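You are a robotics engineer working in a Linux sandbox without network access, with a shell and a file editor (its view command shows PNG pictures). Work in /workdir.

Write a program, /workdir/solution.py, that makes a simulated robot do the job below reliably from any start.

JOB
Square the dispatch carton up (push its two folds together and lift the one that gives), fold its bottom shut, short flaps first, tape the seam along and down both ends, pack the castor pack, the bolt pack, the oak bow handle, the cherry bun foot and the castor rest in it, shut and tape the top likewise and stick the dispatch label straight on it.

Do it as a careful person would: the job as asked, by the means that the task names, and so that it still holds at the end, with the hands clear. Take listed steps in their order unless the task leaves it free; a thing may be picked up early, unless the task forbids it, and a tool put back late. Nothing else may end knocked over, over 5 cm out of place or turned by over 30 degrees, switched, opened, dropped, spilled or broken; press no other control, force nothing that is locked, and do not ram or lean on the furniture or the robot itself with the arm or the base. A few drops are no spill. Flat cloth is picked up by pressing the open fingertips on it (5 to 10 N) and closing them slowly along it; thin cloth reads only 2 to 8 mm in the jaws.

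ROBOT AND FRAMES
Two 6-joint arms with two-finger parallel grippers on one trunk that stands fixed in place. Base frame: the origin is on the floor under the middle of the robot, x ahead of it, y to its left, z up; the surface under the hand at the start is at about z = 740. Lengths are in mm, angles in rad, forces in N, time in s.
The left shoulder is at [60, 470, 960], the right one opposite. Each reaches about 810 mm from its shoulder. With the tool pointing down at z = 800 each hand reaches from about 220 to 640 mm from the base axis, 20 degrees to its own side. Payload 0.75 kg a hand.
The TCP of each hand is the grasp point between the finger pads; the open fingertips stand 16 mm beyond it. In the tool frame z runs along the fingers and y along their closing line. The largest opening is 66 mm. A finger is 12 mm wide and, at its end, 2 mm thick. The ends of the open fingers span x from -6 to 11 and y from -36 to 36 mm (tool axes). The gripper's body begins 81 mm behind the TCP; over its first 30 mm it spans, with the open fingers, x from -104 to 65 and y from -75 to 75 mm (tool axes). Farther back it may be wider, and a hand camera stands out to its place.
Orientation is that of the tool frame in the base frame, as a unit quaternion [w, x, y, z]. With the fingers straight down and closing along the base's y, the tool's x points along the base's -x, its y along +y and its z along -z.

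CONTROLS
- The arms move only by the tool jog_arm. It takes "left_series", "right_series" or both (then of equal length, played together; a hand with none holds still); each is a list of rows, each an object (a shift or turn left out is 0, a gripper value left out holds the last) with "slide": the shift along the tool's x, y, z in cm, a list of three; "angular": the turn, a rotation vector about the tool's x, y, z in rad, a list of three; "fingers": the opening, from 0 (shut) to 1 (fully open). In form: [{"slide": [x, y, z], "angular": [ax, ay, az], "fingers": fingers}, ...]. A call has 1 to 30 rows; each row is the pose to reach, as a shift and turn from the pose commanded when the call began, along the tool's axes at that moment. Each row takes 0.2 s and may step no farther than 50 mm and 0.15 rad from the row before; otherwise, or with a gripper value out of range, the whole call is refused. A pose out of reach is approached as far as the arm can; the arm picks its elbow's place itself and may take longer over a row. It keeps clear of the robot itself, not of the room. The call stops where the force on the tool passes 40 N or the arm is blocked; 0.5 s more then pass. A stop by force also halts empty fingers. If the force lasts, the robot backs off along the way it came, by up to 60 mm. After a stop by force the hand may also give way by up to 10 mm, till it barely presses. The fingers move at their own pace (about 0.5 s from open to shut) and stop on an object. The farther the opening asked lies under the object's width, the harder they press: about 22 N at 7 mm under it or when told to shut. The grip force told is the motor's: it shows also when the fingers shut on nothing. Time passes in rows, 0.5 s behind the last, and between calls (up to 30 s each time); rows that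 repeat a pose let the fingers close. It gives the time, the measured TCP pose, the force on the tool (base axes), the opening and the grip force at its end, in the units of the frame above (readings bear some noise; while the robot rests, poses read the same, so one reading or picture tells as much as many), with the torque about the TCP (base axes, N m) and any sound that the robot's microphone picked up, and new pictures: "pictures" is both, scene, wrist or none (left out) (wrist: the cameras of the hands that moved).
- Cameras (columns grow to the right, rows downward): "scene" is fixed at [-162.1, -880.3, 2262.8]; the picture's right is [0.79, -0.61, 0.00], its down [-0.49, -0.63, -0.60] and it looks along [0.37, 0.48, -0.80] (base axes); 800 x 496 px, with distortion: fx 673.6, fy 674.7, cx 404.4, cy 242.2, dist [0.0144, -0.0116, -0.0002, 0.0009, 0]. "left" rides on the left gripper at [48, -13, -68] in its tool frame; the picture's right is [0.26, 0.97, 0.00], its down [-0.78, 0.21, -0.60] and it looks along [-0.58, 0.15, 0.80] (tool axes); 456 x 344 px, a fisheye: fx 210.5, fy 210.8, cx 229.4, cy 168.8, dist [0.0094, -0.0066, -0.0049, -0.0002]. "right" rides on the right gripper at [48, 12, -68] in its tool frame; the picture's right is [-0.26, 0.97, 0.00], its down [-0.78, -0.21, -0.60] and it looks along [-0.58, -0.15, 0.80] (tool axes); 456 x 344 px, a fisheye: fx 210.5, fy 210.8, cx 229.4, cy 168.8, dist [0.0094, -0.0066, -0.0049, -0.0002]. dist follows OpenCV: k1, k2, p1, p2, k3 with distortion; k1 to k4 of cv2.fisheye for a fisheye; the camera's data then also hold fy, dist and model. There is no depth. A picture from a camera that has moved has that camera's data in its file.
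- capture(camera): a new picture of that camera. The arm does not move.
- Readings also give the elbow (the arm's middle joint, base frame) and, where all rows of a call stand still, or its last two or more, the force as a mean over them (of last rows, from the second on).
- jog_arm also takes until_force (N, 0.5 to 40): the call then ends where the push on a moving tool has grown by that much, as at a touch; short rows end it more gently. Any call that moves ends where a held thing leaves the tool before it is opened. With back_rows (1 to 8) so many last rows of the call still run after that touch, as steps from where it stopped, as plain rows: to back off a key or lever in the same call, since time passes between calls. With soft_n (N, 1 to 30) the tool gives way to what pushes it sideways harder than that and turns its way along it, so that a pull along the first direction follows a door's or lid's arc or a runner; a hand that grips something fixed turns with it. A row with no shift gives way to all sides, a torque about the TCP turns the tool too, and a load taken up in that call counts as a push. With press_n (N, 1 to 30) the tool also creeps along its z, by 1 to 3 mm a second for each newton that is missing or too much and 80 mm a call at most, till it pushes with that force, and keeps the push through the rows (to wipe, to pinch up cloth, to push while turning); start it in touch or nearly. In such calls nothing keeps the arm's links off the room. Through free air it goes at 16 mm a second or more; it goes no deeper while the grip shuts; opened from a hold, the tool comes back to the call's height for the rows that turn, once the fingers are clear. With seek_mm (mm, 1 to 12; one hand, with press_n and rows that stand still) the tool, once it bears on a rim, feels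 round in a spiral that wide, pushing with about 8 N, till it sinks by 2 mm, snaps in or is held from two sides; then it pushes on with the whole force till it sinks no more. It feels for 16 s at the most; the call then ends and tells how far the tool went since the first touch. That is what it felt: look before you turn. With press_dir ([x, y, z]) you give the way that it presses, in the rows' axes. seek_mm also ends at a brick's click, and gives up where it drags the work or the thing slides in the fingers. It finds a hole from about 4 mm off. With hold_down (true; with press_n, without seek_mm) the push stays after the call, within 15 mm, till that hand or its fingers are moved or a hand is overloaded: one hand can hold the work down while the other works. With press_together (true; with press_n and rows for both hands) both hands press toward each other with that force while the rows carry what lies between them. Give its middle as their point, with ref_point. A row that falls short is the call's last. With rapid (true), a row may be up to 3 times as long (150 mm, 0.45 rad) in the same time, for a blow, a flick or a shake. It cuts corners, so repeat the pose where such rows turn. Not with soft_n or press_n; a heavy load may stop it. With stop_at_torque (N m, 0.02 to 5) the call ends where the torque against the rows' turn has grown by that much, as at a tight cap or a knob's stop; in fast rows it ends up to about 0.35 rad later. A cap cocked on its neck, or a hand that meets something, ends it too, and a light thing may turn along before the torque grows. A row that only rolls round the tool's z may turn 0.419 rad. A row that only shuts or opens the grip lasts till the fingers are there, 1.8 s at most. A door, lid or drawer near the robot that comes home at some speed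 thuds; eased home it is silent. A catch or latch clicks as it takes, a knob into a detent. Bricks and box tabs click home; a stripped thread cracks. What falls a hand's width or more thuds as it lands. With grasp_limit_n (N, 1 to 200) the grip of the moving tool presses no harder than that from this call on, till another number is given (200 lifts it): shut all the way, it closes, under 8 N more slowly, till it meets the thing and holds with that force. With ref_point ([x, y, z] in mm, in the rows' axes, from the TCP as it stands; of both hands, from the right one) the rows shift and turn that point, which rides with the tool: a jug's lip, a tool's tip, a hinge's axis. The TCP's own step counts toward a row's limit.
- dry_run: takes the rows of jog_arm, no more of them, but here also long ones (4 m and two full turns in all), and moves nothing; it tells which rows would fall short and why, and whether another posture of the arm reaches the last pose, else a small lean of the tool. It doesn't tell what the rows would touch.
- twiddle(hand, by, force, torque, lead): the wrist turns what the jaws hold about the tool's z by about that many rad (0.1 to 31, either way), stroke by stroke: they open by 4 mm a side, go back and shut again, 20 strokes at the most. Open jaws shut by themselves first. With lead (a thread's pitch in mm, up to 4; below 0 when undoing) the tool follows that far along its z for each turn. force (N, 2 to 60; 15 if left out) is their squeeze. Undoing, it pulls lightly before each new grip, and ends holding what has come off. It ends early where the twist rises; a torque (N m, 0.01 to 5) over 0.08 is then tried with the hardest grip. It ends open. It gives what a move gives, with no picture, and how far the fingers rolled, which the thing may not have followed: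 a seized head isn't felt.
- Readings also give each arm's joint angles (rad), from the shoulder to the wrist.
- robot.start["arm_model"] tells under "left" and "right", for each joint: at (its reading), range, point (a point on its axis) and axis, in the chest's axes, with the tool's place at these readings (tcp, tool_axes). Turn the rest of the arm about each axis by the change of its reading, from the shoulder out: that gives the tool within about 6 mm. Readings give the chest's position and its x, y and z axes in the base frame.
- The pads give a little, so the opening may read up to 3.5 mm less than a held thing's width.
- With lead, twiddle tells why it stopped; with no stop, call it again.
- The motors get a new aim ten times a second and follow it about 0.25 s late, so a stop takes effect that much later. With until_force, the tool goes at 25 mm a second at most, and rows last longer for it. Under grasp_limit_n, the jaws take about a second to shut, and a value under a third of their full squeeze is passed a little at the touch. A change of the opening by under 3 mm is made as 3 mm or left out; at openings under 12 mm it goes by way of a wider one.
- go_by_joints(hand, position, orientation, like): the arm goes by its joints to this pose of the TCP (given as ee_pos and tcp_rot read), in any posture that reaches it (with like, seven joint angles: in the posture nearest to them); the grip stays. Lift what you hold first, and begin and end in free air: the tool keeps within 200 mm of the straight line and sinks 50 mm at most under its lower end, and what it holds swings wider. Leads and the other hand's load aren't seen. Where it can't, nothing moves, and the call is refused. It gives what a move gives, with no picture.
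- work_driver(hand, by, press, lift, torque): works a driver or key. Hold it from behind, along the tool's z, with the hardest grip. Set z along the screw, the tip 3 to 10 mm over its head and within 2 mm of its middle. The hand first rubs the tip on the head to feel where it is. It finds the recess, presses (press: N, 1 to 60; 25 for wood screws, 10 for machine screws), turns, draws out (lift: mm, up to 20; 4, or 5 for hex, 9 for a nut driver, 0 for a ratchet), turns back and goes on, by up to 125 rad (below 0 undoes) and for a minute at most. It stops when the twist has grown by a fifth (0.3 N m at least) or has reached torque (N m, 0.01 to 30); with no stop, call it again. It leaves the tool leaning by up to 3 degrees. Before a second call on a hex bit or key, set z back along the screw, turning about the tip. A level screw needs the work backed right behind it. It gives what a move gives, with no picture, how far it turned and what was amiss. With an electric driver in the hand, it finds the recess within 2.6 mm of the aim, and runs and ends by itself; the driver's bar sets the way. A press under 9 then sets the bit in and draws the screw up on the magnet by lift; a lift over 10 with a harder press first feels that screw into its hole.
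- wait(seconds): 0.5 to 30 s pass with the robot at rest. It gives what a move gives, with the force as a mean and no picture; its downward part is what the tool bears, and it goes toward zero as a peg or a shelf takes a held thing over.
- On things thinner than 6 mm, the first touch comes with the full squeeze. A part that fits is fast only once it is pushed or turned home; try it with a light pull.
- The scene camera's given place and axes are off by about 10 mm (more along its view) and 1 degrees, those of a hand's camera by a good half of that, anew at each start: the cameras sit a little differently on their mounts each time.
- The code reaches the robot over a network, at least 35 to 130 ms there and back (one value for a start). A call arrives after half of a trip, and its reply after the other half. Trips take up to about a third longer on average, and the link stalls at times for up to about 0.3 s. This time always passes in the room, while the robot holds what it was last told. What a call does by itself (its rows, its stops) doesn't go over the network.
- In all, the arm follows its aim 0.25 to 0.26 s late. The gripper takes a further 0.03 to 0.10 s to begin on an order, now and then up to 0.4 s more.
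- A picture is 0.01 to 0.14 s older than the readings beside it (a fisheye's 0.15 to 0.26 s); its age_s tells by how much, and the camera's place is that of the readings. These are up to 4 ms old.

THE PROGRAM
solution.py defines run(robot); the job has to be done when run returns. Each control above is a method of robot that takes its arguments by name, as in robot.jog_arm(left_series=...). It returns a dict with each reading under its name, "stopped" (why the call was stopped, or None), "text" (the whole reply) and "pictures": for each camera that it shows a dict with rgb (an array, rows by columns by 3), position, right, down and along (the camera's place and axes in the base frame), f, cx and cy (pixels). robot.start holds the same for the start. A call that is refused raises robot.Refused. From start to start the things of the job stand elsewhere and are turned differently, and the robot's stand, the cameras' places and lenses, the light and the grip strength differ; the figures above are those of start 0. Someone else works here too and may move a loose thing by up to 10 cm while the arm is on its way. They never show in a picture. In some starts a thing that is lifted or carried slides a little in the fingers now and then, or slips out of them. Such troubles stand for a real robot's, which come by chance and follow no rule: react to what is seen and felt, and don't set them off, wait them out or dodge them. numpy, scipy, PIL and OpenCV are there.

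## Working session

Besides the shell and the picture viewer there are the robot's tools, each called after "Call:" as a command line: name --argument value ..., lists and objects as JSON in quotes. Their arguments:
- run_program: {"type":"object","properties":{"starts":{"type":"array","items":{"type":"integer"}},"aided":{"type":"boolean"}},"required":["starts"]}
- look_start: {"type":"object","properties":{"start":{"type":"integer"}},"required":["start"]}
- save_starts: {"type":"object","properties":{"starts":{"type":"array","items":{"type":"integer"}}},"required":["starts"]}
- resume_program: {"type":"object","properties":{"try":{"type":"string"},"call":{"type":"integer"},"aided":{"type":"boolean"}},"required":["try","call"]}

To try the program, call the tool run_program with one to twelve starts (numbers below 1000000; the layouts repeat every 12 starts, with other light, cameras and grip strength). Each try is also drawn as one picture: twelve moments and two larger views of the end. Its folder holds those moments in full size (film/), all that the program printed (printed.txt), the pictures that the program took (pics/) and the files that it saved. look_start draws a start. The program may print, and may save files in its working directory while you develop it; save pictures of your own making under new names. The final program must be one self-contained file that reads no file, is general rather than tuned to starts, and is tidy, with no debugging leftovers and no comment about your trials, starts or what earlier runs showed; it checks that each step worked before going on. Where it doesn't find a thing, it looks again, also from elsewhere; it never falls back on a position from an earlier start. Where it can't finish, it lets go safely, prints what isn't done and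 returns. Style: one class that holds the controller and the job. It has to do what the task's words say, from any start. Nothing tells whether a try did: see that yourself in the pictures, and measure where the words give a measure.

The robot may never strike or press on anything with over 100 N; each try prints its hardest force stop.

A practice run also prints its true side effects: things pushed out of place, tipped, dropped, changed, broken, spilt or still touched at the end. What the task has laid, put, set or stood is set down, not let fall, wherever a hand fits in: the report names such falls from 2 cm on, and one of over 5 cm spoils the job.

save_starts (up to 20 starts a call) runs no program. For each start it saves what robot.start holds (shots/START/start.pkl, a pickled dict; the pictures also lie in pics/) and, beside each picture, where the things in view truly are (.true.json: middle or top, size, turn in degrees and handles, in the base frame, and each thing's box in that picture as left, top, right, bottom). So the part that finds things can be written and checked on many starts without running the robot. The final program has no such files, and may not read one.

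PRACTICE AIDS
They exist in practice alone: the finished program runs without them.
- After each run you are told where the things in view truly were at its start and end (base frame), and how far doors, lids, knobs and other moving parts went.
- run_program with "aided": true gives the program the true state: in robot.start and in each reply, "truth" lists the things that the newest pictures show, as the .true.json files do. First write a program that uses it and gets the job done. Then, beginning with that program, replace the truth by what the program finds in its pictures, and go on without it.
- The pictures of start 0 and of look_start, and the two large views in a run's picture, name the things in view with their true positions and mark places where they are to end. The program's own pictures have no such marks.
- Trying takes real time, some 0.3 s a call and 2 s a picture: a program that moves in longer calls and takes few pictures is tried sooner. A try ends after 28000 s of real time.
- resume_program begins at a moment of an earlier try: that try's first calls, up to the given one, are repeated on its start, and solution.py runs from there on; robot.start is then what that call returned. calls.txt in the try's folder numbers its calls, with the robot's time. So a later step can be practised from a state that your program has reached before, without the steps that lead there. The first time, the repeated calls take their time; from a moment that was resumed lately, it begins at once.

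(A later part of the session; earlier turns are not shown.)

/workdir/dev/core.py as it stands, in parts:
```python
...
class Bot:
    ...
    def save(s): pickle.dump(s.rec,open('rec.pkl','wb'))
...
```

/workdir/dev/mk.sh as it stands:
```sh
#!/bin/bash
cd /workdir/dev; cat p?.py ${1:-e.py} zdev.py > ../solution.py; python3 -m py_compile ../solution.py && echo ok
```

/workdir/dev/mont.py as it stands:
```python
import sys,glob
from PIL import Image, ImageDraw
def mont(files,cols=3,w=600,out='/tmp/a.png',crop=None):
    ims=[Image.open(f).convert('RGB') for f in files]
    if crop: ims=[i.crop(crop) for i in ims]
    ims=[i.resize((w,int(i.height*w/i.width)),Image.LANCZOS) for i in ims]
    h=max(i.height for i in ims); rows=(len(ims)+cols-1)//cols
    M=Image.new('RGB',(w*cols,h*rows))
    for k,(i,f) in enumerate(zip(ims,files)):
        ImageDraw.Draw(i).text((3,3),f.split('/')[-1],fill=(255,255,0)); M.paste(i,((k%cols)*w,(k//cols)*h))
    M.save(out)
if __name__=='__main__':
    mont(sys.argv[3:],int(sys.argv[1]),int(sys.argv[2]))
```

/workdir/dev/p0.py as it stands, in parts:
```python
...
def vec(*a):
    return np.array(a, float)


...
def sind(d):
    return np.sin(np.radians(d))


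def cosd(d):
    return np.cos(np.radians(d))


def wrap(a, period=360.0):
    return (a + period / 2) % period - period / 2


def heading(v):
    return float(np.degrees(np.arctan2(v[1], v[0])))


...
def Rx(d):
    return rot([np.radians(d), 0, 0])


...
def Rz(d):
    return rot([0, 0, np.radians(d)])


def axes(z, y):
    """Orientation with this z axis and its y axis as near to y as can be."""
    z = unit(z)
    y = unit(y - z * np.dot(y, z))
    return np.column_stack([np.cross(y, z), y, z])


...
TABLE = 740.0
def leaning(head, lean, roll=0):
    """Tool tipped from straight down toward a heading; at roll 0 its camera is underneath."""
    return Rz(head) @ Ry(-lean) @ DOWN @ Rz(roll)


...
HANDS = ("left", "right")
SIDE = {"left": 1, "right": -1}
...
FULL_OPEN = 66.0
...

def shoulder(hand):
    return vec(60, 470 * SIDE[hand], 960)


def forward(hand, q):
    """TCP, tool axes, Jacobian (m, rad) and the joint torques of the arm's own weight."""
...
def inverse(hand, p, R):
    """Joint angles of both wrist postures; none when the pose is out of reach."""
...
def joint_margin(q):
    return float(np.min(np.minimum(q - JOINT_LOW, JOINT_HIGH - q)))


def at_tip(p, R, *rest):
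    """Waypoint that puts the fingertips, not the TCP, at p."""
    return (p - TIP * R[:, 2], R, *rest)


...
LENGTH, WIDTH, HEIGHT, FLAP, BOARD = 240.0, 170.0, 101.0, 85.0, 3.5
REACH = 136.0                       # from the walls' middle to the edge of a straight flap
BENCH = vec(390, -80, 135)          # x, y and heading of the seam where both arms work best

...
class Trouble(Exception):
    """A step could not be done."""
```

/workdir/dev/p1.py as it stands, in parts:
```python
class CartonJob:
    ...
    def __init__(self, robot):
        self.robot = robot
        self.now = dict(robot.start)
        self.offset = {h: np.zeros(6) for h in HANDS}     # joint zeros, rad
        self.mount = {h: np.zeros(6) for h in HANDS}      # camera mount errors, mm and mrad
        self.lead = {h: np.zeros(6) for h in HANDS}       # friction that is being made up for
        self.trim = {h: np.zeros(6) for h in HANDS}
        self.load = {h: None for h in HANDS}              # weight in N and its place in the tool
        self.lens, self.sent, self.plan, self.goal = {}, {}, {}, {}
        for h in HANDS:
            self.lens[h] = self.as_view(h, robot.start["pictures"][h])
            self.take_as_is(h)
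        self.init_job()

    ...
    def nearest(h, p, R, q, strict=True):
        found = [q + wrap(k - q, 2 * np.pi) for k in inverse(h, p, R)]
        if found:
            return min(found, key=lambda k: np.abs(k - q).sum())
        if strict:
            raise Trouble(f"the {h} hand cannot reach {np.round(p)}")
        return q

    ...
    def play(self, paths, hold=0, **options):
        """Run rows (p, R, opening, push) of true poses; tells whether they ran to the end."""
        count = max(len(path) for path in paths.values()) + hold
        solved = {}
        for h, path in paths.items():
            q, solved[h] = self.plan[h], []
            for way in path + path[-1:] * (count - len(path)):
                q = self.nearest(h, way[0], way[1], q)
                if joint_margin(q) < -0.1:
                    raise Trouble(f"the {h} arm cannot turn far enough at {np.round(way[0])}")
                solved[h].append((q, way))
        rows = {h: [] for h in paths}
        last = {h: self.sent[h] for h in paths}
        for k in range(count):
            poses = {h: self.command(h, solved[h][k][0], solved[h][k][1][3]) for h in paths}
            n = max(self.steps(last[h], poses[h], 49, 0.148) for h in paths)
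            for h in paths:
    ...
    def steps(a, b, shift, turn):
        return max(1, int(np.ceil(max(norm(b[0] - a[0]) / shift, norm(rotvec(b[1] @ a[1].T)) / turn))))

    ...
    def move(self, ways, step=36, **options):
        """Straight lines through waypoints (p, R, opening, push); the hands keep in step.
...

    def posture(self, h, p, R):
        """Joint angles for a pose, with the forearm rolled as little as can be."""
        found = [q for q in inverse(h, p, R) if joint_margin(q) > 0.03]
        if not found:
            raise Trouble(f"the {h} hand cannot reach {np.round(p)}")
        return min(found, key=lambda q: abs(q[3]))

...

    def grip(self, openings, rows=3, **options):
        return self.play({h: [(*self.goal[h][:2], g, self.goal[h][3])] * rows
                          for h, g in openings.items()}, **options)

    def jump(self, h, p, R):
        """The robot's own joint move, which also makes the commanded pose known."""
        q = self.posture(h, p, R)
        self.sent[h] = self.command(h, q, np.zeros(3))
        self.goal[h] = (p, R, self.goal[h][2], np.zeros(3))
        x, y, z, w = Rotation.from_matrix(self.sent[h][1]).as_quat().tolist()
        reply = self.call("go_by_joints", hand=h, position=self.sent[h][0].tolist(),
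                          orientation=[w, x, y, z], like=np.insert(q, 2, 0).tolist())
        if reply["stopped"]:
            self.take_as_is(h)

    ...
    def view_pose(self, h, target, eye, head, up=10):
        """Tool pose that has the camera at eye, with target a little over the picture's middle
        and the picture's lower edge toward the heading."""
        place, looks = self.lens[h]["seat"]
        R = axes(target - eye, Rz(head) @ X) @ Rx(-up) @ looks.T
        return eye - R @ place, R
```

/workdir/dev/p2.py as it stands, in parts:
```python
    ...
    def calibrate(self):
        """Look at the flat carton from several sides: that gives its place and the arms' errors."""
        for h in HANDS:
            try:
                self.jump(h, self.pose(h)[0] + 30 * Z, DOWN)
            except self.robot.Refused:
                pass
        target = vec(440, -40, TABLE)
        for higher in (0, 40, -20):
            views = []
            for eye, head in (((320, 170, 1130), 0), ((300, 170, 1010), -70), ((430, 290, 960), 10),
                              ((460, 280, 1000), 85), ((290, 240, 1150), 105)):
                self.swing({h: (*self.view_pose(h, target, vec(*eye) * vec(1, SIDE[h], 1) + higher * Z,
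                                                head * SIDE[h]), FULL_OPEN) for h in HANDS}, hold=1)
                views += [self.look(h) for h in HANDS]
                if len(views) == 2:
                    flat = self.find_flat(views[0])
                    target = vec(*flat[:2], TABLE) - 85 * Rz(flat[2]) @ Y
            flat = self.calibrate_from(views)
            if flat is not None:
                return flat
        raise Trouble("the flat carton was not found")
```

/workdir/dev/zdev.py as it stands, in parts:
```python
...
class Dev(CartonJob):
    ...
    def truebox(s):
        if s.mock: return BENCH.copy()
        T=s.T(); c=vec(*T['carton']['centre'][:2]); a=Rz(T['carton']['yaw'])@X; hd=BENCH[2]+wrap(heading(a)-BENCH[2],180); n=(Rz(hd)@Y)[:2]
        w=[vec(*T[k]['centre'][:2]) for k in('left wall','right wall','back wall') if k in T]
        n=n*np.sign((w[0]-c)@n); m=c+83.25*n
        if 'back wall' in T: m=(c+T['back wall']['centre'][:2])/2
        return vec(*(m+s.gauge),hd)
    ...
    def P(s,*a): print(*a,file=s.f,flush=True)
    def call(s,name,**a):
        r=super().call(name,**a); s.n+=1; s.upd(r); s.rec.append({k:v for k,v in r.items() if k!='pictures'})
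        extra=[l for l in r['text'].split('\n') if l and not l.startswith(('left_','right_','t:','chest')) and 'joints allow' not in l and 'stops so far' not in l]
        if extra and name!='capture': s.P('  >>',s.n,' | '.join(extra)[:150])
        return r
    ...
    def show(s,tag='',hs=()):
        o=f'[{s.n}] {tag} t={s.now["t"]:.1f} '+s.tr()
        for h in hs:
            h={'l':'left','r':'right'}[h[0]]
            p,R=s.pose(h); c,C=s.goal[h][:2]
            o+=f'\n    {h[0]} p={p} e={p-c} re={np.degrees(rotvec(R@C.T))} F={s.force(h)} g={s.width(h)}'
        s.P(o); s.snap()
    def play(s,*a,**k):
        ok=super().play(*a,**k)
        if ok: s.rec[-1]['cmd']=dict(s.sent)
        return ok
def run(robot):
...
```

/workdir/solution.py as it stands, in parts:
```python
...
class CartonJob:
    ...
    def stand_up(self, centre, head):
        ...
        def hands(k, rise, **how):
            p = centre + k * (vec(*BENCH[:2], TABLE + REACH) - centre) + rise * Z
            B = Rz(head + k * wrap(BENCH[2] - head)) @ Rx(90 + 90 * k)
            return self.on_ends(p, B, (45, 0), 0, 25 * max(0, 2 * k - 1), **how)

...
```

```bash
cd /workdir; python3 - <<'E'
import re
p=open('dev/p1.py').read()
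a=p.index('    def posture(self'); b=p.index('    def grip(self')
new='''    def posture(self, h, ways):
        """How well the arm can run through poses, and the joint angles to begin with."""
        best = (-9.0, None)
        for first in inverse(h, *ways[0][:2]):
            q, margin = first, 0.25
            for way in ways:
                reached = self.nearest(h, way[0], way[1], q, strict=False)
                margin, q = min(margin, joint_margin(reached) - 9 * (reached is q)), reached
            merit = margin - 0.03 * np.abs(first - self.plan[h]).max() - 0.02 * abs(first[3])
            best = max(best, (merit, first), key=lambda b: b[0])
        return best

    def clearance(self, h, q):
        """How far a hand and what it carries stay from the carton and the things on the table."""
        p, R = forward(h, q)[:2]
        points = p + np.vstack([HAND_OUTLINE, *self.carried[h]]) @ R.T
        local = (points - vec(*self.box[:2], TABLE)) @ Rz(self.box[2])
        return min(np.max(np.abs(local) - self.bulk, 1).min(), points[:, 2].min() - TABLE - 65)

    def swing(self, ways, **options):
        """Go through free air, along lines of the joints that arch over what is in the way,
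        to each hand's first waypoint, in the posture that suits the further ones."""
        arcs, n = {}, 1
        for h, way in ways.items():
            start, end = self.plan[h], self.posture(h, way)[1]
            if end is None or joint_margin(end) < 0:
                raise Trouble(f"the {h} hand cannot reach {np.round(way[0][0])}")
            wanted = min(25, self.clearance(h, start) - 3, self.clearance(h, end) - 3)
            for arch in np.arange(0, 0.61, 0.1):
                def arc(k, start=start, end=end, arch=arch):
                    return start + (end - start) * k - vec(0, arch, 0, 0, 0, 0) * np.sin(np.pi * k)
                if min(self.clearance(h, arc(k)) for k in np.linspace(0, 1, 16)) > wanted:
                    break
            probe = [forward(h, arc(k / 8)) for k in range(9)]
            n = max(n, int(np.abs(end - start).max() / 0.2) + 1,
                    *(-(-self.steps(a, b, 44 / 20, 0.135 / 20) * 8 // 20) for a, b in zip(probe, probe[1:])))
            arcs[h] = arc, (*way[0], self.goal[h][2])[2]
        return self.play({h: [(*forward(h, arc(k / n))[:2], opening, np.zeros(3)) for k in range(1, n + 1)]
                          for h, (arc, opening) in arcs.items()}, **options)

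'''
p=p[:a]+new+p[b:]
p=p.replace("q = self.posture(h, p, R)\n        self.sent","q = self.posture(h, [(p, R)])[1]\n        self.sent")
p=p.replace("        self.lens, self.sent,","        self.carried = {h: [] for h in HANDS}             # outline of the load, in the tool\n        self.box = vec(440, -40, 90)                      # x, y and heading of the carton's seam\n        self.bulk = vec(0, 0, 0)                          # its half length, half width and height\n        self.lens, self.sent,")
open('dev/p1.py','w').write(p)
p=open('dev/p2.py').read()
p=p.replace("""self.swing({h: (*self.view_pose(h, target, vec(*eye) * vec(1, SIDE[h], 1) + higher * Z,
                                                head * SIDE[h]), FULL_OPEN) for h in HANDS}, hold=1)""","""self.swing({h: [self.view_pose(h, target, vec(*eye) * vec(1, SIDE[h], 1) + higher * Z,
                                               head * SIDE[h])] for h in HANDS}, hold=1)""")
open('dev/p2.py','w').write(p)
p=open('dev/p0.py').read()
p=p.replace("\n\ndef shoulder(hand)","""HAND_OUTLINE = np.array([(x, y * s, z) for s in (-1, 1) for x, y, z in (
    (0, 36, 16), (0, 45, -35), (0, 75, -81), (0, 75, -115), (-104, 25, -81), (-104, 25, -125),
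    (65, 25, -65), (65, 25, -110), (0, 35, -200))], float)


def shoulder(hand)""")
p=p.replace("BENCH = vec(390, -80, 135)          # x, y and heading of the seam where both arms work best","MIDDLE = vec(390, -20, 90)          # x, y and heading of the seam where the carton is turned over\nBENCH = vec(390, -80, 135)          # and where it is taped")
open('dev/p0.py','w').write(p)
E
cat > dev/p3.py <<'E'

    # ------------------------------------------------------------ carrying the carton

    def both(self, *ways, **options):
        """Move through waypoints that are each given for the same hands."""
        return self.move({h: [w[h] for w in ways] for h in ways[0]}, **options)

    def carry(self, stages, spot, force):
        """Press both hands on the end walls, at a spot (across, up), and take the carton through
        stages (middle, heading, roll about the seam, tilt of the hands)."""
        def hand(h, stage, spin, force=0, out=0, up=0):
            middle, head, roll, tilt = stage
            a, b, c = (Rz(head) @ Rx(roll)).T
            inward = -SIDE[h] * a
            R = axes(inward * cosd(tilt) + c * sind(tilt), spin * b)
            tip = middle - inward * (LENGTH / 2 + 2 + out) + spot[0] * b + spot[1] * c + up * Z
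            return at_tip(tip, R, 44, force * inward)

        def hands(stage, **how):
            return {h: hand(h, stage, spins[h], **how) for h in HANDS}

        def route(h, spin):
            return [hand(h, stages[0], spin, out=35, up=50)] + [hand(h, s, spin) for s in stages]

        spins = {h: max((1, -1), key=lambda spin: self.posture(h, route(h, spin))[0]) for h in HANDS}
        self.swing({h: route(h, spins[h]) for h in HANDS})
        self.both(hands(stages[0], out=20))
        self.both(hands(stages[0]), hands(stages[0], force=force), step=10)
        self.show('squeeze', 'lr')
        self.both(*[hands(stage, force=force) for stage in stages[1:-1]], step=25)
        self.show('turned', 'lr')
        self.both(hands(stages[-1], force=force), step=8)
        self.show('down', 'lr')
        self.box = vec(*stages[-1][0][:2], stages[-1][1])
        self.both(hands(stages[-1]), hands(stages[-1], out=15), hands(stages[-1], out=30, up=40), step=15)

    def blend(self, place, k, height):
        """Middle and heading of the carton a part of the way to another place."""
        x, y, head = self.box + k * (place - self.box)
        return vec(x, y, TABLE + height), head

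    def stand_up(self):
        """Stand the lying tube on its top flaps."""
        stages = [(*self.blend(MIDDLE, 0, WIDTH / 2 + up), 90, 0) for up in (0, 30)]
        stages += [(*self.blend(MIDDLE, min(1, 0.4 + 2 * k), 135 + 60 * sind(135 * k) - 25 * k), 90 + 90 * k, 0)
                   for k in np.linspace(0, 1, 8)]
        self.carry(stages + [(*self.blend(MIDDLE, 1, REACH - 1), 180, 0)], (52, 0), 7)
        self.bulk = vec(LENGTH / 2, WIDTH / 2, 2 * REACH)

    def shift(self, place, rim):
        """Slide the standing carton to another place."""
        stages = [(*self.blend(place, k, rim - HEIGHT / 2 + up), 180, 35)
                  for k, up in ((0, 0), (0, 8), (0.33, 8), (0.67, 8), (1, 8), (1, 0))]
        self.carry(stages, (0, 0), 7)

    # ------------------------------------------------------------ flaps

    def finger(self, point, head, lean, opening=0, push=(0, 0, 0), roll=0):
        """Fingertips at a point of the standing carton's frame (along, across, up)."""
        S = Rz(self.box[2])
        return at_tip(vec(*self.box[:2], TABLE) + S @ vec(*point), S @ leaning(head, lean, roll),
                      opening, S @ vec(*push))

    def fold_short_flaps(self, rim):
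        def at(angle, out=0, up=0):
            along = LENGTH / 2 - BOARD - 55 * sind(angle) + 6 * cosd(angle) + out
            high = rim - 6 + 55 * cosd(angle) + 4 * sind(angle) + up
            lean = np.interp(angle, [0, 90, 135], [45, 35, 25])
            return {h: self.finger((SIDE[h] * along, 0, high), 90 + 90 * SIDE[h], lean, 20) for h in HANDS}

        ways = [at(0, 35, 0)] + [at(a) for a in range(0, 131, 10)]
        self.swing({h: [w[h] for w in ways] for h in HANDS})
        self.both(*ways[1:11], step=15)
        self.show('90', 'lr')
        self.both(*ways[11:], step=15)
        self.call("wait", seconds=8)
        self.show('130', 'lr')
        self.both(at(110), at(90, 0, 10), at(90, 0, 100), at(90, 90, 110), step=25)

    def fold_long_flaps(self, rim):
        """The left hand ends astride the seam and keeps both flaps down."""
        def at(h, angle, out=0, up=0, push=0):
            across = WIDTH / 2 - BOARD - 50 * sind(angle) + 4 * cosd(angle) + out
            high = rim + np.interp(angle, [0, 90], [65, 50]) * cosd(angle) + up
            if h == "left":
                return self.finger((45, 33 - across, high), 180, 35, FULL_OPEN, (0, 0, -push))
            return self.finger((-75, across, high), -45, 30, 0, (0, 0, -push))

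        angles = range(0, 91, 15)
        self.swing({h: [at(h, 0, 8 if h == "left" else 25, 50)] + [at(h, a) for a in angles] for h in HANDS})
        self.move({h: [at(h, 0, 8 if h == "left" else 25)] for h in HANDS})
        self.show('ready', 'lr')
        self.move({"right": [at("right", a) for a in angles] + [at("right", 90, push=2)],
                   "left": [at("left", max(0, a - 15)) for a in angles] + [at("left", 80)]}, step=15)
        self.move({"left": [at("left", 90), at("left", 90, push=6)]}, step=10)
        self.show('long', 'lr')
        self.move({"right": [at("right", 90, 0, 20), at("right", 90, 80, 80)]})
E
cat > dev/e.py <<'E'

    def init_job(self): pass
def cal(s):
    if s.n==0:
        if s.mock: c=s.truth['carton'] if 'carton' in s.truth else dict(centre=[440,40],yaw=-90); s.flat=vec(*c['centre'][:2],c['yaw']+90)
        else: s.flat=s.calibrate()
        s.show('cal'); s.P(s.flat,*[np.degrees(x) for x in s.offset.values()])
def see(s,tag):
    s.call('capture',camera='scene'); s.show(tag); s.box=s.truebox(); s.P('   box',s.box)
def exp(s):
    cal(s)
    s.carried={h:[] for h in HANDS}; s.box=vec(427,-129,65); s.bulk=vec(125,140,175)
    s.move({'right':[(s.goal['right'][0]+vec(0,-80,30),s.goal['right'][1])]})
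    s.stand_up(); see(s,'stood')
    s.fold_short_flaps(187); see(s,'short')
    s.shift(BENCH,187); see(s,'bench')
    s.fold_long_flaps(187); see(s,'long')
E
python3 - <<'E'
p=open('/workdir/dev/zdev.py').read()
p=p.replace("if s.mock: return BENCH.copy()","if s.mock: return s.box").replace("hd=BENCH[2]+wrap(heading(a)-BENCH[2],180)","hd=s.box[2]+wrap(heading(a)-s.box[2],180)")
p=p.replace("        ok=super().play(*a,**k)\n","""        ok=super().play(*a,**k)
        if s.mock: s.P('  mock',s.n,*[f'{h[0]}:{np.degrees(s.plan[h]).round().astype(int).tolist()}' for h in a[0]])
""")
open('/workdir/dev/zdev.py','w').write(p)
E
dev/mk.sh && python3 dev/mock.py runs/026_start3 36; grep mock /tmp/mock/log.txt
```

```text
ok
real 1 s, sim 191 s
  mock 37 r:[24, -4, 110, 9, 65, 42]
  mock 39 l:[26, 68, 40, 90, 89, -18] r:[1, 20, 150, -65, -86, -81]
  mock 40 l:[28, 75, 36, 91, 87, -20] r:[4, 34, 146, -61, -90, -90]
  mock 41 l:[30, 75, 34, 92, 85, -20] r:[9, 34, 144, -56, -89, -88]
  mock 42 l:[22, 42, 104, 108, 78, 32] r:[16, 41, 108, -76, -82, 30]
  mock 43 l:[22, 45, 104, 109, 79, 30] r:[16, 44, 107, -76, -82, 29]
  mock 44 l:[18, 38, 108, 105, 80, 33] r:[12, 36, 110, -80, -83, 33]
  mock 46 l:[29, 8, 106, 50, 54, -88] r:[23, 5, 110, -129, -57, 87]
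  mock 47 l:[43, 23, 89, 34, 48, -66] r:[39, 18, 96, -143, -48, 108]
  mock 48 l:[45, 27, 87, 24, 50, -58] r:[41, 22, 95, -154, -49, 116]
  mock 50 l:[33, 7, 90, 32, 65, -66] r:[28, 3, 95, -147, -67, 109]
  mock 53 l:[25, 14, 115, -107, -51, 66] r:[19, 12, 118, 71, 55, 63]
  mock 54 l:[27, 21, 115, -100, -48, 56] r:[22, 19, 119, 78, 51, 53]
  mock 55 l:[30, 23, 113, -99, -46, 58] r:[25, 20, 117, 79, 49, 54]
  mock 56 l:[71, 18, 118, 69, -22, -52] r:[18, 55, 50, 48, 102, 62]
  mock 57 l:[71, 20, 118, 66, -23, -48] r:[18, 55, 50, 48, 102, 61]
  mock 58 l:[73, 10, 123, 79, -23, -62] r:[16, 58, 38, 49, 110, 67]
  mock 61 l:[57, 21, 69, -8, 56, 14] r:[26, -3, 100, 28, 71, -70]
  mock 62 l:[57, 22, 77, -9, 47, 16] r:[26, -2, 107, 30, 63, -75]
  mock 63 r:[30, 16, 97, 32, 55, -76] l:[64, 28, 79, -16, 41, 28]
  mock 64 l:[64, 28, 80, -17, 40, 29]
  mock 65 r:[26, -2, 106, 29, 66, -73]
```

Call:
resume_program --try "026_start3" --call 36 --aided true

```text
start 3: the program ran to its end; ended at 192 s after 29 calls; force stops 2, the hardest at 42 N; side effects: spares carton left bottom is still touched; picture: runs/029_start3/film.png
truly, at the start (base frame, mm): dispatch carton middle [491.0, 16.0, 742.0], turned -111.0 degrees; castor pack middle [646.0, 286.0, 757.0], turned -155.0 degrees; dispatch carton inside top [449.0, 32.0, 828.0], turned -111.0 degrees; bolt pack middle [469.0, 292.0, 755.0], turned 47.0 degrees; oak bow handle middle [533.0, 409.0, 755.0], turned 169.0 degrees; cherry bun foot middle [372.0, 220.0, 759.0], turned -95.0 degrees; castor rest middle [377.0, 318.0, 749.0], turned 26.0 degrees; dispatch label middle [580.0, -527.0, 815.0], turned -94.0 degrees; dispatch carton back bottom flap middle [342.0, -108.0, 752.0], turned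 to 0.0 degrees (shut 90.0, open 0.0); dispatch carton back wall middle [429.0, -142.0, 752.0], turned to 178.0 degrees (shut 90.0, open 0.0); dispatch carton front bottom flap middle [403.0, 50.0, 742.0], turned to 0.0 degrees (shut 90.0, open 0.0); dispatch carton back top flap middle [517.0, -176.0, 752.0], turned to 0.0 degrees (shut 90.0, open 0.0); dispatch carton left bottom flap middle [420.0, 81.0, 749.0], turned to 0.0 degrees (shut 90.0, open 0.0); dispatch carton left wall middle [503.0, 49.0, 749.0], turned to 2.0 degrees (shut 90.0, open 0.0); dispatch carton front top flap middle [578.0, -18.0, 742.0], turned to 0.0 degrees (shut 90.0, open 0.0); dispatch carton left top flap middle [587.0, 16.0, 749.0], turned to 0.0 degrees (shut 90.0, open 0.0)
truly, at the end (base frame, mm): dispatch carton middle [334.0, 18.0, 744.0], turned -57.0 degrees; castor pack middle [646.0, 286.0, 757.0], turned -155.0 degrees; dispatch carton inside top [291.0, -7.0, 828.0], turned -57.0 degrees; bolt pack middle [469.0, 292.0, 755.0], turned 47.0 degrees; oak bow handle middle [533.0, 409.0, 755.0], turned 169.0 degrees; cherry bun foot middle [372.0, 220.0, 759.0], turned -95.0 degrees; castor rest middle [377.0, 318.0, 749.0], turned 26.0 degrees; dispatch label middle [580.0, -527.0, 815.0], turned -94.0 degrees; dispatch carton back wall middle [390.0, -79.0, 875.0], turned to 133.4 degrees (shut 90.0, open 0.0); dispatch carton left wall middle [295.0, 71.0, 807.0], turned to 46.6 degrees (shut 90.0, open 0.0); dispatch carton back bottom flap middle [312.0, -131.0, 870.0], turned to 0.0 degrees (shut 90.0, open 0.0); dispatch carton back top flap middle [468.0, -28.0, 880.0], turned to 0.0 degrees (shut 90.0, open 0.0); dispatch carton left top flap middle [370.0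, 120.0, 811.0], turned to -0.0 degrees (shut 90.0, open 0.0); dispatch carton left bottom flap middle [221.0, 20.0, 801.0], turned to 1.9 degrees (shut 90.0, open 0.0); dispatch carton front top flap middle [412.0, 70.0, 749.0], turned to 0.7 degrees (shut 90.0, open 0.0); dispatch carton front bottom flap middle [256.0, -34.0, 739.0], turned to 0.4 degrees (shut 90.0, open 0.0)
truly, parts that move: dispatch carton back bottom flap turns from 90 (shut) to 0 (open) degrees: 0 at the start, 0 to 0 on the way, 0 at the end; dispatch carton back wall turns from 90 (shut) to 0 (open) degrees: 178 at the start, 86.2 to 178 on the way, 133.4 at the end; dispatch carton front bottom flap turns from 90 (shut) to 0 (open) degrees: 0 at the start, 0 to 0.4 on the way, 0.4 at the end; dispatch carton back top flap turns from 90 (shut) to 0 (open) degrees: 0 at the start, 0 to 0 on the way, 0 at the end; dispatch carton left bottom flap turns from 90 (shut) to 0 (open) degrees: 0 at the start, 0 to 1.9 on the way, 1.9 at the end; dispatch carton left wall turns from 90 (shut) to 0 (open) degrees: 2 at the start, 2 to 93.8 on the way, 46.6 at the end; dispatch carton front top flap turns from 90 (shut) to 0 (open) degrees: 0 at the start, 0 to 0.7 on the way, 0.7 at the end; dispatch carton left top flap turns from 90 (shut) to 0 (open) degrees: 0 at the start, 0 to 0 on the way, -0 at the end
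```

```bash
cd /workdir; cut -c1-200 runs/029_start3/log.txt | head -40
```

```text
resumed 36 0.4
[41] squeeze t=132.4 C[448, -85, 749] y-115 t0 a=72.8 
    l p=[491.   -4.9 931.1] e=[ 5.6 -1.  54.1] re=[-2.5 -4.4  0.3] F=[-0.9  9.2  0.7] g=44.4
    r p=[ 369.3 -255.8  874.5] e=[ 0.6 -1.7 -2.5] re=[-0.   0.4 -0.4] F=[-3.8 -7.6 -0.8] g=43.9
[42] turned t=137.2 C[419, 2, 742] y-93 t0 a=83.2 
    l p=[431.9 102.6 920.7] e=[-10.1 -15.4  28.3] re=[-3.5 -1.5 -2.7] F=[-8.5  6.7 20. ] g=45.4
    r p=[ 434.6 -143.7  927.2] e=[-7.4 14.3 34.7] re=[ 4.3 -1.9  2.6] F=[-12.6 -11.1  28.1] g=45.4
  >> 43 stopped in row 3 (right hand): the force on the tool passed its limit at 42 N (the readings are from after the stop); the commanded pose is now the me
[43] down t=138.4 C[424, 3, 742] y-93 t0 a=82.1 
    l p=[434.  100.6 921.3] e=[0. 0. 0.] re=[0. 0. 0.] F=[1.  0.1 2.1] g=44.5
    r p=[ 437.7 -145.9  927. ] e=[0. 0. 0.] re=[0. 0. 0.] F=[ 0.7 -1.8  1.6] g=44.1
  >> 44 stopped in row 6 (right hand): the force on the tool passed its limit at 42 N (the readings are from after the stop); the commanded pose is now the me
[45] stood t=140.2 C[424, 3, 742] y-93 t0 a=81 
   box [423. -10.  87.]
[47] 90 t=150.0 C[424, 3, 742] y-93 t0 a=81 
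    l p=[427.7  57.6 938.8] e=[ 1.  -3.   0.7] re=[-0.4  0.2 -0. ] F=[-2.5  2.5 -0.2] g=20.4
    r p=[420.3 -78.8 936.2] e=[ 1.   1.8 -1.9] re=[-0.3  0.5 -0.2] F=[-1.9 -2.7 -0.9] g=20.0
[49] 130 t=159.9 C[425, 4, 742] y-93 t0 a=80.2 
    l p=[429.4  54.  931.5] e=[  2.3 -13.5  28.4] re=[-3.1 -1.3  0.1] F=[-4.   3.  17.7] g=20.7
    r p=[423.5 -79.2 932. ] e=[ 4.6  8.2 29. ] re=[ 2.4 -1.6 -0.3] F=[ -7.  -10.1  21.6] g=20.7
[51] short t=162.7 C[425, 4, 742] y-93 t0 a=80.9 
   box [424.5  -9.5  87. ]
[55] squeeze t=173.9 C[420, 29, 781] y-93 t19 a=50 
    l p=[422.7 110.  887.5] e=[ -8.9 -15.4   1.9] re=[-0.6  0.3 -1.3] F=[-2.5  3.4  1.2] g=44.4
    r p=[ 411.3 -132.9  884.7] e=[-6.1 11.5 -1. ] re=[-0.   0.6  0.8] F=[-2.2 -2.1  0.2] g=44.0
[56] turned t=176.8 C[371, 10, 777] y-67 t26 a=44.9 
    l p=[301.   13.6 897.9] e=[ 6.5 -1.9  4.3] re=[-0.8  0.2  0.7] F=[-2.   2.9  0.8] g=44.4
    r p=[ 471.5 -155.5  892.4] e=[-14.   20.   -1.3] re=[-0.2  0.7  2.3] F=[-3.8 -2.3 -0.2] g=44.0
[57] down t=177.5 C[364, 11, 769] y-64 t23 a=43.9 
    l p=[301.8  12.5 891.4] e=[ 7.3 -3.   5.7] re=[-1.2 -0.1  0.7] F=[-0.2  1.3  1.6] g=44.4
    r p=[ 471.7 -155.5  882.3] e=[-13.8  20.1  -3.3] re=[-0.1  0.6  2.5] F=[ 1.7 -0.3  0.4] g=44.0
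[59] bench t=179.1 C[333, 18, 745] y-56 t6 a=46.6 
   box [359. -30. 124.]
[61] ready t=186.5 C[334, 18, 744] y-56 t5 a=46.6 
    l p=[ 377.5   46.5 1005.9] e=[-1.3 -2.3  0.8] re=[-0.1  0.4 -0.4] F=[ 0.2 -1.1  0.5] g=66.0
    r p=[ 307.4 -158.7 1003.6] e=[-0.4  3.1 -2.2] re=[-0.5  0.6  0.1] F=[-0.7  0.6  0.9] g=0.0
[63] long t=190.8 C[334, 18, 744] y-57 t4 a=46.6 
    l p=[325.6  16.3 930.1] e=[ -1.8   2.2 -10.1] re=[ 0.9  1.2 -0. ] F=[0.2 0.1 0.4] g=66.0
    r p=[ 372.1 -116.1  934.6] e=[-1.2  1.5 -6.3] re=[-0.6  0.9  0.4] F=[ 0.2 -0.8  0.9] g=0.0
[65] long t=192.2 C[334, 18, 744] y-57 t4 a=46.6 
```

View /workdir/runs/029_start3/film.png

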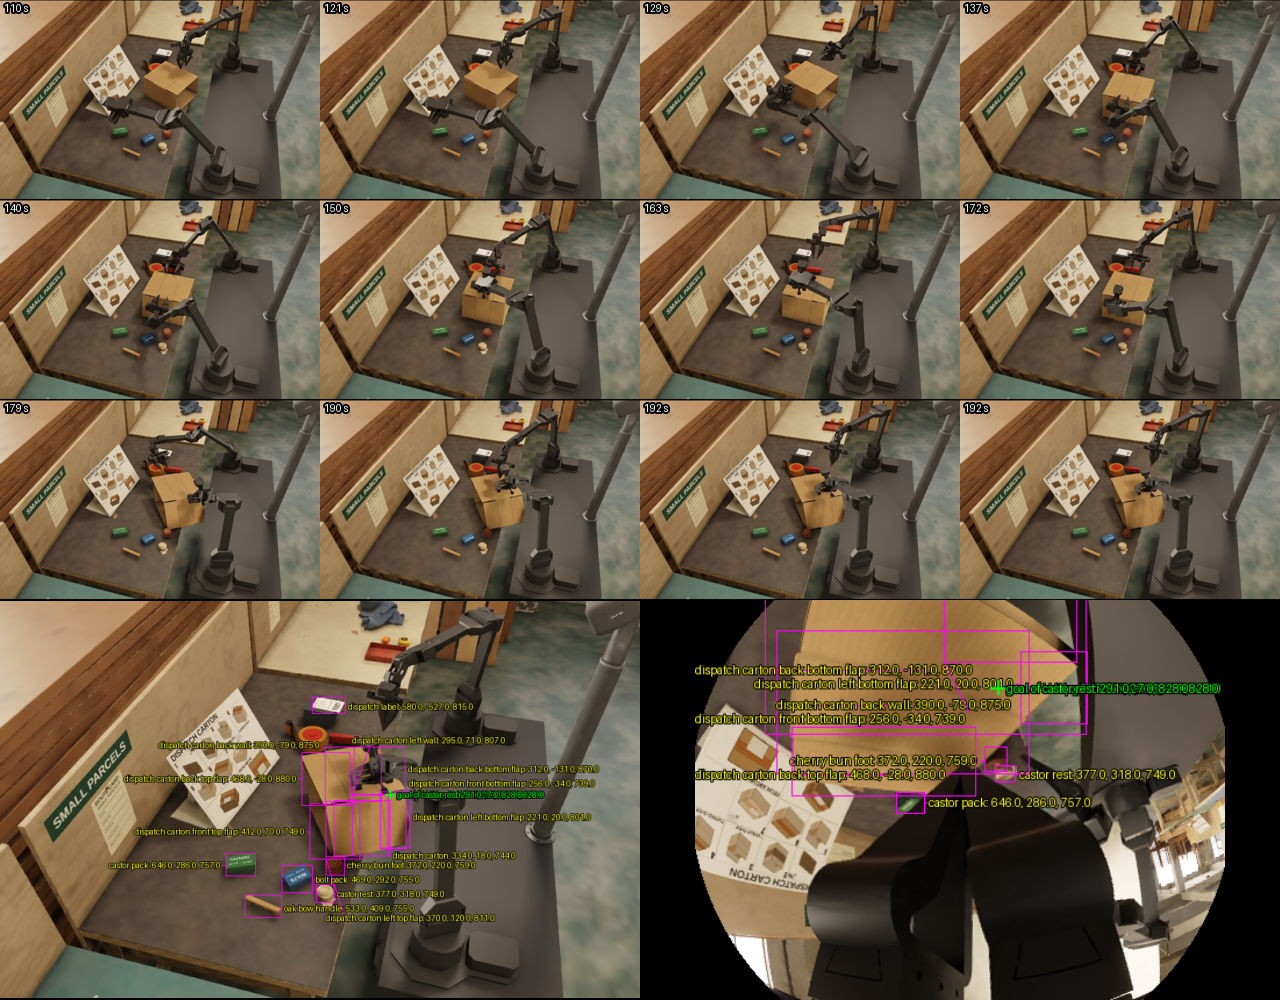

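```bash
cd /workdir; cat > dev/rec.py <<'E'
"""rec.py RUN from to : readings per call"""
import sys,pickle,numpy as np
np.set_printoptions(precision=0,suppress=True)
r=pickle.load(open(sys.argv[1]+'/rec.pkl','rb')); a,b=int(sys.argv[2]),int(sys.argv[3])
for i,x in list(enumerate(r))[a:b]:
    o=f"{i} t={x.get('t')} "
    for h in('left','right'):
        if h+'_ee_pos' in x:
            o+=f"{h[0]} {np.array(x[h+'_ee_pos'])} F{np.array(x[h+'_force'])} "
            if 'cmd' in x: o+=f"e{np.array(x[h+'_ee_pos'])-x['cmd'][h][0]} "
    for t in x.get('truth') or []:
        if t['name']=='dispatch carton': o+=f"C{t['centre']} {t['yaw']} {t['tilt']} "
        if t['name'].endswith('left wall'): o+=f"a={t['now']} {t['centre']}"
    print(o)
E
python3 dev/rec.py runs/029_start3 0 6; tail -3 runs/026_start3/log.txt | cut -c1-200;  python3 dev/mont.py 2 640 runs/029_start3/film/0[12]* ; ls runs/029_start3/film
```

```text
0 t=122.1 l [582. 322. 964.] F[ 0.  1. -0.] e[ -1.  -1. -12.] r [ 374. -294.  985.] F[2. 1. 0.] e[ 2.  0. -9.] C[427.0, -129.0, 742.0] -115.0 0 a=93.8 [480.0, -13.0, 828.0]
1 t=128.7 l [518.  57. 950.] F[-5.  2.  1.] r [ 411. -305.  967.] F[-0.  0.  0.] C[427.0, -129.0, 742.0] -115.0 0 a=93.8 [480.0, -13.0, 828.0]
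2 t=130.0 l [512.  39. 949.] F[-4.  2.  1.] e[  0.   2. -13.] r [ 367. -298.  925.] F[1. 1. 1.] e[ 0. -0. -2.] C[427.0, -129.0, 742.0] -115.0 0 a=93.8 [480.0, -13.0, 828.0]
3 t=131.1 l [509.  23. 946.] F[-4.  3.  1.] e[ -1.   1. -14.] r [ 375. -286.  874.] F[-0. -1.  2.] e[-3. -4. -4.] C[427.0, -129.0, 742.0] -115.0 0 a=93.8 [480.0, -13.0, 828.0]
4 t=132.4 l [503.   7. 950.] F[-1.  9.  1.] e[ 29.  28. -18.] r [ 385. -267.  873.] F[-4. -8. -1.] e[-1. -9. -6.] C[448.0, -85.0, 749.0] -115.0 0 a=72.8 [488.0, 2.0, 833.0]
5 t=137.2 l [448. 114. 935.] F[-8.  7. 20.] e[-4. -1. 18.] r [ 454. -152.  932.] F[-13. -11.  28.] e[-3.  0. 26.] C[419.0, 2.0, 742.0] -93.0 0 a=83.2 [426.0, 113.0, 828.0]
    r p=[ 426.4 -203.7  895.4] e=[-7.8 11.7 -0.6] re=[ 0.1 -0.   1.6] F=[-2.2 -1.1  0.3] g=39.8
[45] stood t=136.8 C[476, 26, 742] y-95 t0 a=50 
real 82 s, sim 137 s
00_110s.png
01_121s.png
02_129s.png
03_137s.png
04_140s.png
05_150s.png
06_163s.png
07_172s.png
08_179s.png
09_190s.png
10_192s.png
11_192s.png
```

```bash
cd /workdir; python3 - <<'E'
p=open('dev/p1.py').read()
p=p.replace("if joint_margin(q) < -0.1:","if joint_margin(q - self.offset[h]) < -0.03:")
p=p.replace("min(margin, joint_margin(reached) - 9 * (reached is q))","min(margin, joint_margin(reached - self.offset[h]) - 9 * (reached is q))")
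open('dev/p1.py','w').write(p)
p=open('dev/p3.py').read()
p=p.replace("WIDTH / 2 + up), 90, 0)","WIDTH / 2 + up), 90, 30)").replace("90 + 90 * k, 0)","90 + 90 * k, 30)").replace("REACH - 1), 180, 0)","REACH - 1), 180, 30)").replace("180, 35)","180, 33)")
open('dev/p3.py','w').write(p)
p=open('dev/zdev.py').read()
p=p.replace("""        if s.mock: s.P('  mock',s.n,*[f'{h[0]}:{np.degrees(s.plan[h]).round().astype(int).tolist()}' for h in a[0]])
""","""        if s.mock: s.P('  mock',s.n,*[f'{h[0]}:{np.degrees(s.plan[h]).round().astype(int).tolist()} m{np.degrees(joint_margin(s.plan[h])):.0f}' for h in a[0]])
""")
open('dev/zdev.py','w').write(p)
E
dev/mk.sh && python3 dev/mock.py runs/026_start3 36; grep mock /tmp/mock/log.txt | head -14
```

```text
ok
real 1 s, sim 193 s
  mock 37 r:[24, -4, 110, 9, 65, 42] m61
  mock 39 l:[30, 46, 86, 115, 65, -48] m24 r:[31, 18, 163, -4, -91, -90] m14
  mock 40 l:[32, 53, 84, 119, 66, -53] m17 r:[34, 35, 157, -1, -103, -90] m2
  mock 41 l:[34, 53, 83, 121, 64, -53] m17 r:[38, 34, 154, 3, -98, -90] m7
  mock 42 l:[25, 28, 102, 80, 53, 60] m42 r:[20, 26, 106, -102, -56, 57] m44
  mock 43 l:[25, 31, 103, 82, 52, 57] m40 r:[20, 28, 107, -100, -56, 53] m42
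  mock 44 l:[22, 24, 105, 77, 56, 61] m46 r:[16, 22, 108, -105, -60, 59] m45
  mock 47 l:[29, 8, 106, 50, 54, -88] m62 r:[23, 5, 110, -129, -57, 87] m46
  mock 48 l:[43, 23, 89, 34, 48, -66] m47 r:[39, 18, 96, -143, -48, 108] m32
  mock 49 l:[45, 27, 87, 24, 50, -58] m43 r:[41, 22, 95, -154, -49, 116] m21
  mock 51 l:[33, 7, 90, 32, 65, -66] m61 r:[28, 3, 95, -147, -67, 109] m28
  mock 54 l:[25, 14, 115, -104, -52, 63] m53 r:[19, 12, 119, 74, 56, 60] m58
  mock 55 l:[27, 22, 116, -97, -49, 53] m48 r:[21, 20, 119, 81, 52, 50] m50
  mock 56 l:[30, 23, 113, -96, -47, 55] m47 r:[24, 21, 118, 82, 51, 51] m49
```

```bash
cd /workdir; python3 - <<'E'
p=open('dev/p3.py').read()
p=p.replace("middle, head, roll, tilt = stage\n","middle, head, roll = stage\n            tilt = np.clip(15 + SIDE[h] * (90 - head), 0, 33) * sind(roll) - 33 * cosd(roll)\n")
p=p.replace(", 90, 30)",", 90)").replace("90 + 90 * k, 30)","90 + 90 * k)").replace("180, 30)","180)").replace("180, 33)","180)").replace(", roll about the seam, tilt of the hands)",", roll about the seam)")
open('dev/p3.py','w').write(p)
E
dev/mk.sh && python3 dev/mock.py runs/026_start3 36; grep mock /tmp/mock/log.txt | head -5
```

```text
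ok
real 1 s, sim 193 s
  mock 37 r:[24, -4, 110, 9, 65, 42] m61
  mock 39 l:[31, 44, 89, 119, 63, -51] m26 r:[1, 20, 150, -65, -86, -81] m19
  mock 40 l:[33, 51, 87, 123, 64, -56] m19 r:[4, 34, 146, -61, -90, -90] m15
  mock 41 l:[35, 52, 86, 125, 62, -56] m18 r:[9, 34, 144, -56, -89, -88] m16
  mock 42 l:[26, 28, 101, 76, 51, 64] m42 r:[21, 25, 106, -105, -54, 61] m45
```

Call:
resume_program --try "026_start3" --call 36 --aided true

```text
start 3: the program ran to its end; ended at 162 s after 14 calls; force stops 0; side effects: none; picture: runs/030_start3/film.png
truly, at the start (base frame, mm): dispatch carton middle [491.0, 16.0, 742.0], turned -111.0 degrees; castor pack middle [646.0, 286.0, 757.0], turned -155.0 degrees; dispatch carton inside top [449.0, 32.0, 828.0], turned -111.0 degrees; bolt pack middle [469.0, 292.0, 755.0], turned 47.0 degrees; oak bow handle middle [533.0, 409.0, 755.0], turned 169.0 degrees; cherry bun foot middle [372.0, 220.0, 759.0], turned -95.0 degrees; castor rest middle [377.0, 318.0, 749.0], turned 26.0 degrees; dispatch label middle [580.0, -527.0, 815.0], turned -94.0 degrees; dispatch carton back bottom flap middle [342.0, -108.0, 752.0], turned to 0.0 degrees (shut 90.0, open 0.0); dispatch carton back wall middle [429.0, -142.0, 752.0], turned to 178.0 degrees (shut 90.0, open 0.0); dispatch carton front bottom flap middle [403.0, 50.0, 742.0], turned to 0.0 degrees (shut 90.0, open 0.0); dispatch carton back top flap middle [517.0, -176.0, 752.0], turned to 0.0 degrees (shut 90.0, open 0.0); dispatch carton left bottom flap middle [420.0, 81.0, 749.0], turned to 0.0 degrees (shut 90.0, open 0.0); dispatch carton left wall middle [503.0, 49.0, 749.0], turned to 2.0 degrees (shut 90.0, open 0.0); dispatch carton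 front top flap middle [578.0, -18.0, 742.0], turned to 0.0 degrees (shut 90.0, open 0.0); dispatch carton left top flap middle [587.0, 16.0, 749.0], turned to 0.0 degrees (shut 90.0, open 0.0)
truly, at the end (base frame, mm): dispatch carton middle [374.0, 3.0, 742.0], turned -52.0 degrees; castor pack middle [646.0, 286.0, 757.0], turned -155.0 degrees; dispatch carton inside top [339.0, -25.0, 828.0], turned -52.0 degrees; bolt pack middle [469.0, 292.0, 755.0], turned 47.0 degrees; oak bow handle middle [533.0, 409.0, 755.0], turned 169.0 degrees; cherry bun foot middle [372.0, 220.0, 759.0], turned -95.0 degrees; castor rest middle [377.0, 318.0, 749.0], turned 26.0 degrees; dispatch label middle [580.0, -527.0, 815.0], turned -94.0 degrees; dispatch carton back wall middle [440.0, -80.0, 878.0], turned to 128.6 degrees (shut 90.0, open 0.0); dispatch carton back bottom flap middle [366.0, -138.0, 878.0], turned to 0.1 degrees (shut 90.0, open 0.0); dispatch carton back top flap middle [513.0, -22.0, 877.0], turned to 1.3 degrees (shut 90.0, open 0.0); dispatch carton right wall middle [482.0, -134.0, 809.0], turned to 51.4 degrees (shut 90.0, open 0.0); dispatch carton left wall middle [332.0, 57.0, 811.0], turned to 51.4 degrees (shut 90.0, open 0.0); dispatch carton right bottom flap middle [412.0, -190.0, 809.0], turned to -0.0 degrees (shut 90.0, open 0.0); dispatch carton left bottom flap middle [261.0, 1.0, 811.0], turned to 0.7 degrees (shut 90.0, open 0.0); dispatch carton right top flap middle [553.0, -78.0, 809.0], turned to 0.0 degrees (shut 90.0, open 0.0)
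truly, parts that move: dispatch carton back bottom flap turns from 90 (shut) to 0 (open) degrees: 0 at the start, 0 to 0.1 on the way, 0.1 at the end; dispatch carton back wall turns from 90 (shut) to 0 (open) degrees: 178 at the start, 86.2 to 178 on the way, 128.6 at the end; dispatch carton front bottom flap turns from 90 (shut) to 0 (open) degrees: 0 at the start, 0 to 0.3 on the way, 0.3 at the end; dispatch carton back top flap turns from 90 (shut) to 0 (open) degrees: 0 at the start, 0 to 1.3 on the way, 1.3 at the end; dispatch carton left bottom flap turns from 90 (shut) to 0 (open) degrees: 0 at the start, 0 to 0.7 on the way, 0.7 at the end; dispatch carton left wall turns from 90 (shut) to 0 (open) degrees: 2 at the start, 2 to 93.8 on the way, 51.4 at the end; dispatch carton front top flap turns from 90 (shut) to 0 (open) degrees: 0 at the start, 0 to 0 on the way, 0 at the end; dispatch carton left top flap turns from 90 (shut) to 0 (open) degrees: 0 at the start, 0 to 0 on the way, -0 at the end
```

```bash
cd /workdir; cut -c1-200 $(dev/L)/log.txt | head -40
```

```text
resumed 36 0.4
[41] squeeze t=132.3 C[430, -130, 742] y-115 t0 a=89.9 
    l p=[483.8   2.4 878.6] e=[7.5 5.  1.6] re=[-0.5 -0.2  1.5] F=[ 1.4 12.2  2.1] g=44.2
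    r p=[ 370.  -258.   875.6] e=[ 1.3 -3.9 -1.4] re=[ 0.2  0.1 -0.7] F=[ -6.5 -11.3   2.7] g=44.0
[42] turned t=137.2 C[374, 3, 742] y-52 t0 a=55.1 
    l p=[429.4 100.2 903.7] e=[-12.6 -15.3   2.6] re=[-0.4 -0.3 -2.2] F=[-2.3  0.7 -0.2] g=44.4
    r p=[ 430.8 -139.2  903. ] e=[-11.2  16.2   1.9] re=[ 0.5 -0.1  2.1] F=[-3.3 -0.8  1.3] g=44.0
[43] down t=138.4 C[374, 3, 742] y-52 t0 a=46.3 
    l p=[429.3 100.1 885.3] e=[-12.7 -15.3   1.6] re=[-0.7 -0.1 -2.2] F=[ 0.7 -1.3  0.9] g=44.4
    r p=[ 430.4 -140.   886.4] e=[-11.6  15.4   2.7] re=[0.4 0.1 1.7] F=[ 1.3 -0.6  1. ] g=44.0
[45] stood t=140.1 C[374, 3, 742] y-52 t0 a=51.3 
   box [407.  -38.5 128. ]
[48] 90 t=152.1 C[374, 3, 742] y-52 t0 a=51.4 
    l p=[362.1  15.8 938.6] e=[-1.4 -1.4  0.5] re=[-0.1 -0.1 -0.3] F=[-1.8  2.5 -0.2] g=20.4
    r p=[451.5 -95.4 933.2] e=[ 0.9 -1.2 -4.9] re=[ 0.   0.1 -0. ] F=[3.8 2.1 0.7] g=20.0
[50] 130 t=162.0 C[374, 3, 742] y-52 t0 a=51.4 
    l p=[359.1  20.9 904.5] e=[-0.1 -1.8  1.4] re=[-0.4 -0.1 -0.2] F=[-1.3  1.1 -1.3] g=20.4
    r p=[ 453.4 -100.7  899.8] e=[-1.3 -1.  -3.3] re=[-0.2  0.3 -0.2] F=[0.8 0.3 1.1] g=20.0
laps(187); see(s,'short')
    ~~~~~~~~~~~~~~~~~~^^^^^
  File "solution.py", line 706, in fold_short_flaps
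    self.both(at(110), at(90, 0, 10), at(90, 0, 100), at(90, 90, 110), step=25)
    ~~~~~~~~~^^^^^^^^^^^^^^^^^^^^^^^^^^^^^^^^^^^^^^^^^^^^^^^^^^^^^^^^^^^^^^^^^^
  File "solution.py", line 633, in both
    return self.move({h: [w[h] for w in ways] for h in ways[0]}, **options)
           ~~~~~~~~~^^^^^^^^^^^^^^^^^^^^^^^^^^^^^^^^^^^^^^^^^^^^^^^^^^^^^^^
  File "solution.py", line 430, in move
    return self.play(paths, **options)
           ~~~~~~~~~^^^^^^^^^^^^^^^^^^
  File "solution.py", line 799, in play
    ok=super().play(*a,**k)
  File "solution.py", line 376, in play
    q = self.nearest(h, way[0], way[1], q)
  File "solution.py", line 338, in nearest
    raise Trouble(f"the {h} hand cannot reach {np.round(p)}")
<run_path>.Trouble: the right hand cannot reach [ 492. -147. 1046.]

real 35 s, sim 162 s
```

```bash
cd /workdir; ls runs/030_start3/film; cat > dev/film.py <<'E'
"""film.py RUN i j k.. : crops of film frames"""
import sys,glob
from PIL import Image,ImageDraw
fs=sorted(glob.glob(sys.argv[1]+'/film/*.png')); fs=[fs[int(i)] for i in sys.argv[2:]]
n=min(3,len(fs)); W,H=480,420; o=Image.new('RGB',(W*n,H*((len(fs)+n-1)//n)))
for i,f in enumerate(fs):
    im=Image.open(f).convert('RGB'); w,h=im.size; c=im.crop((int(.33*w),int(.12*h),int(.73*w),int(.12*h+.35*w))).resize((W,H),Image.BICUBIC)
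    ImageDraw.Draw(c).text((3,3),f.split('/')[-1],fill='yellow'); o.paste(c,(i%n*W,i//n*H))
o.save('/tmp/a.png')
E
python3 dev/film.py runs/030_start3 3 4 5 && echo done
```

```text
00_110s.png
01_121s.png
02_121s.png
03_129s.png
04_137s.png
05_137s.png
06_140s.png
07_140s.png
08_149s.png
09_162s.png
10_162s.png
11_162s.png
done
```

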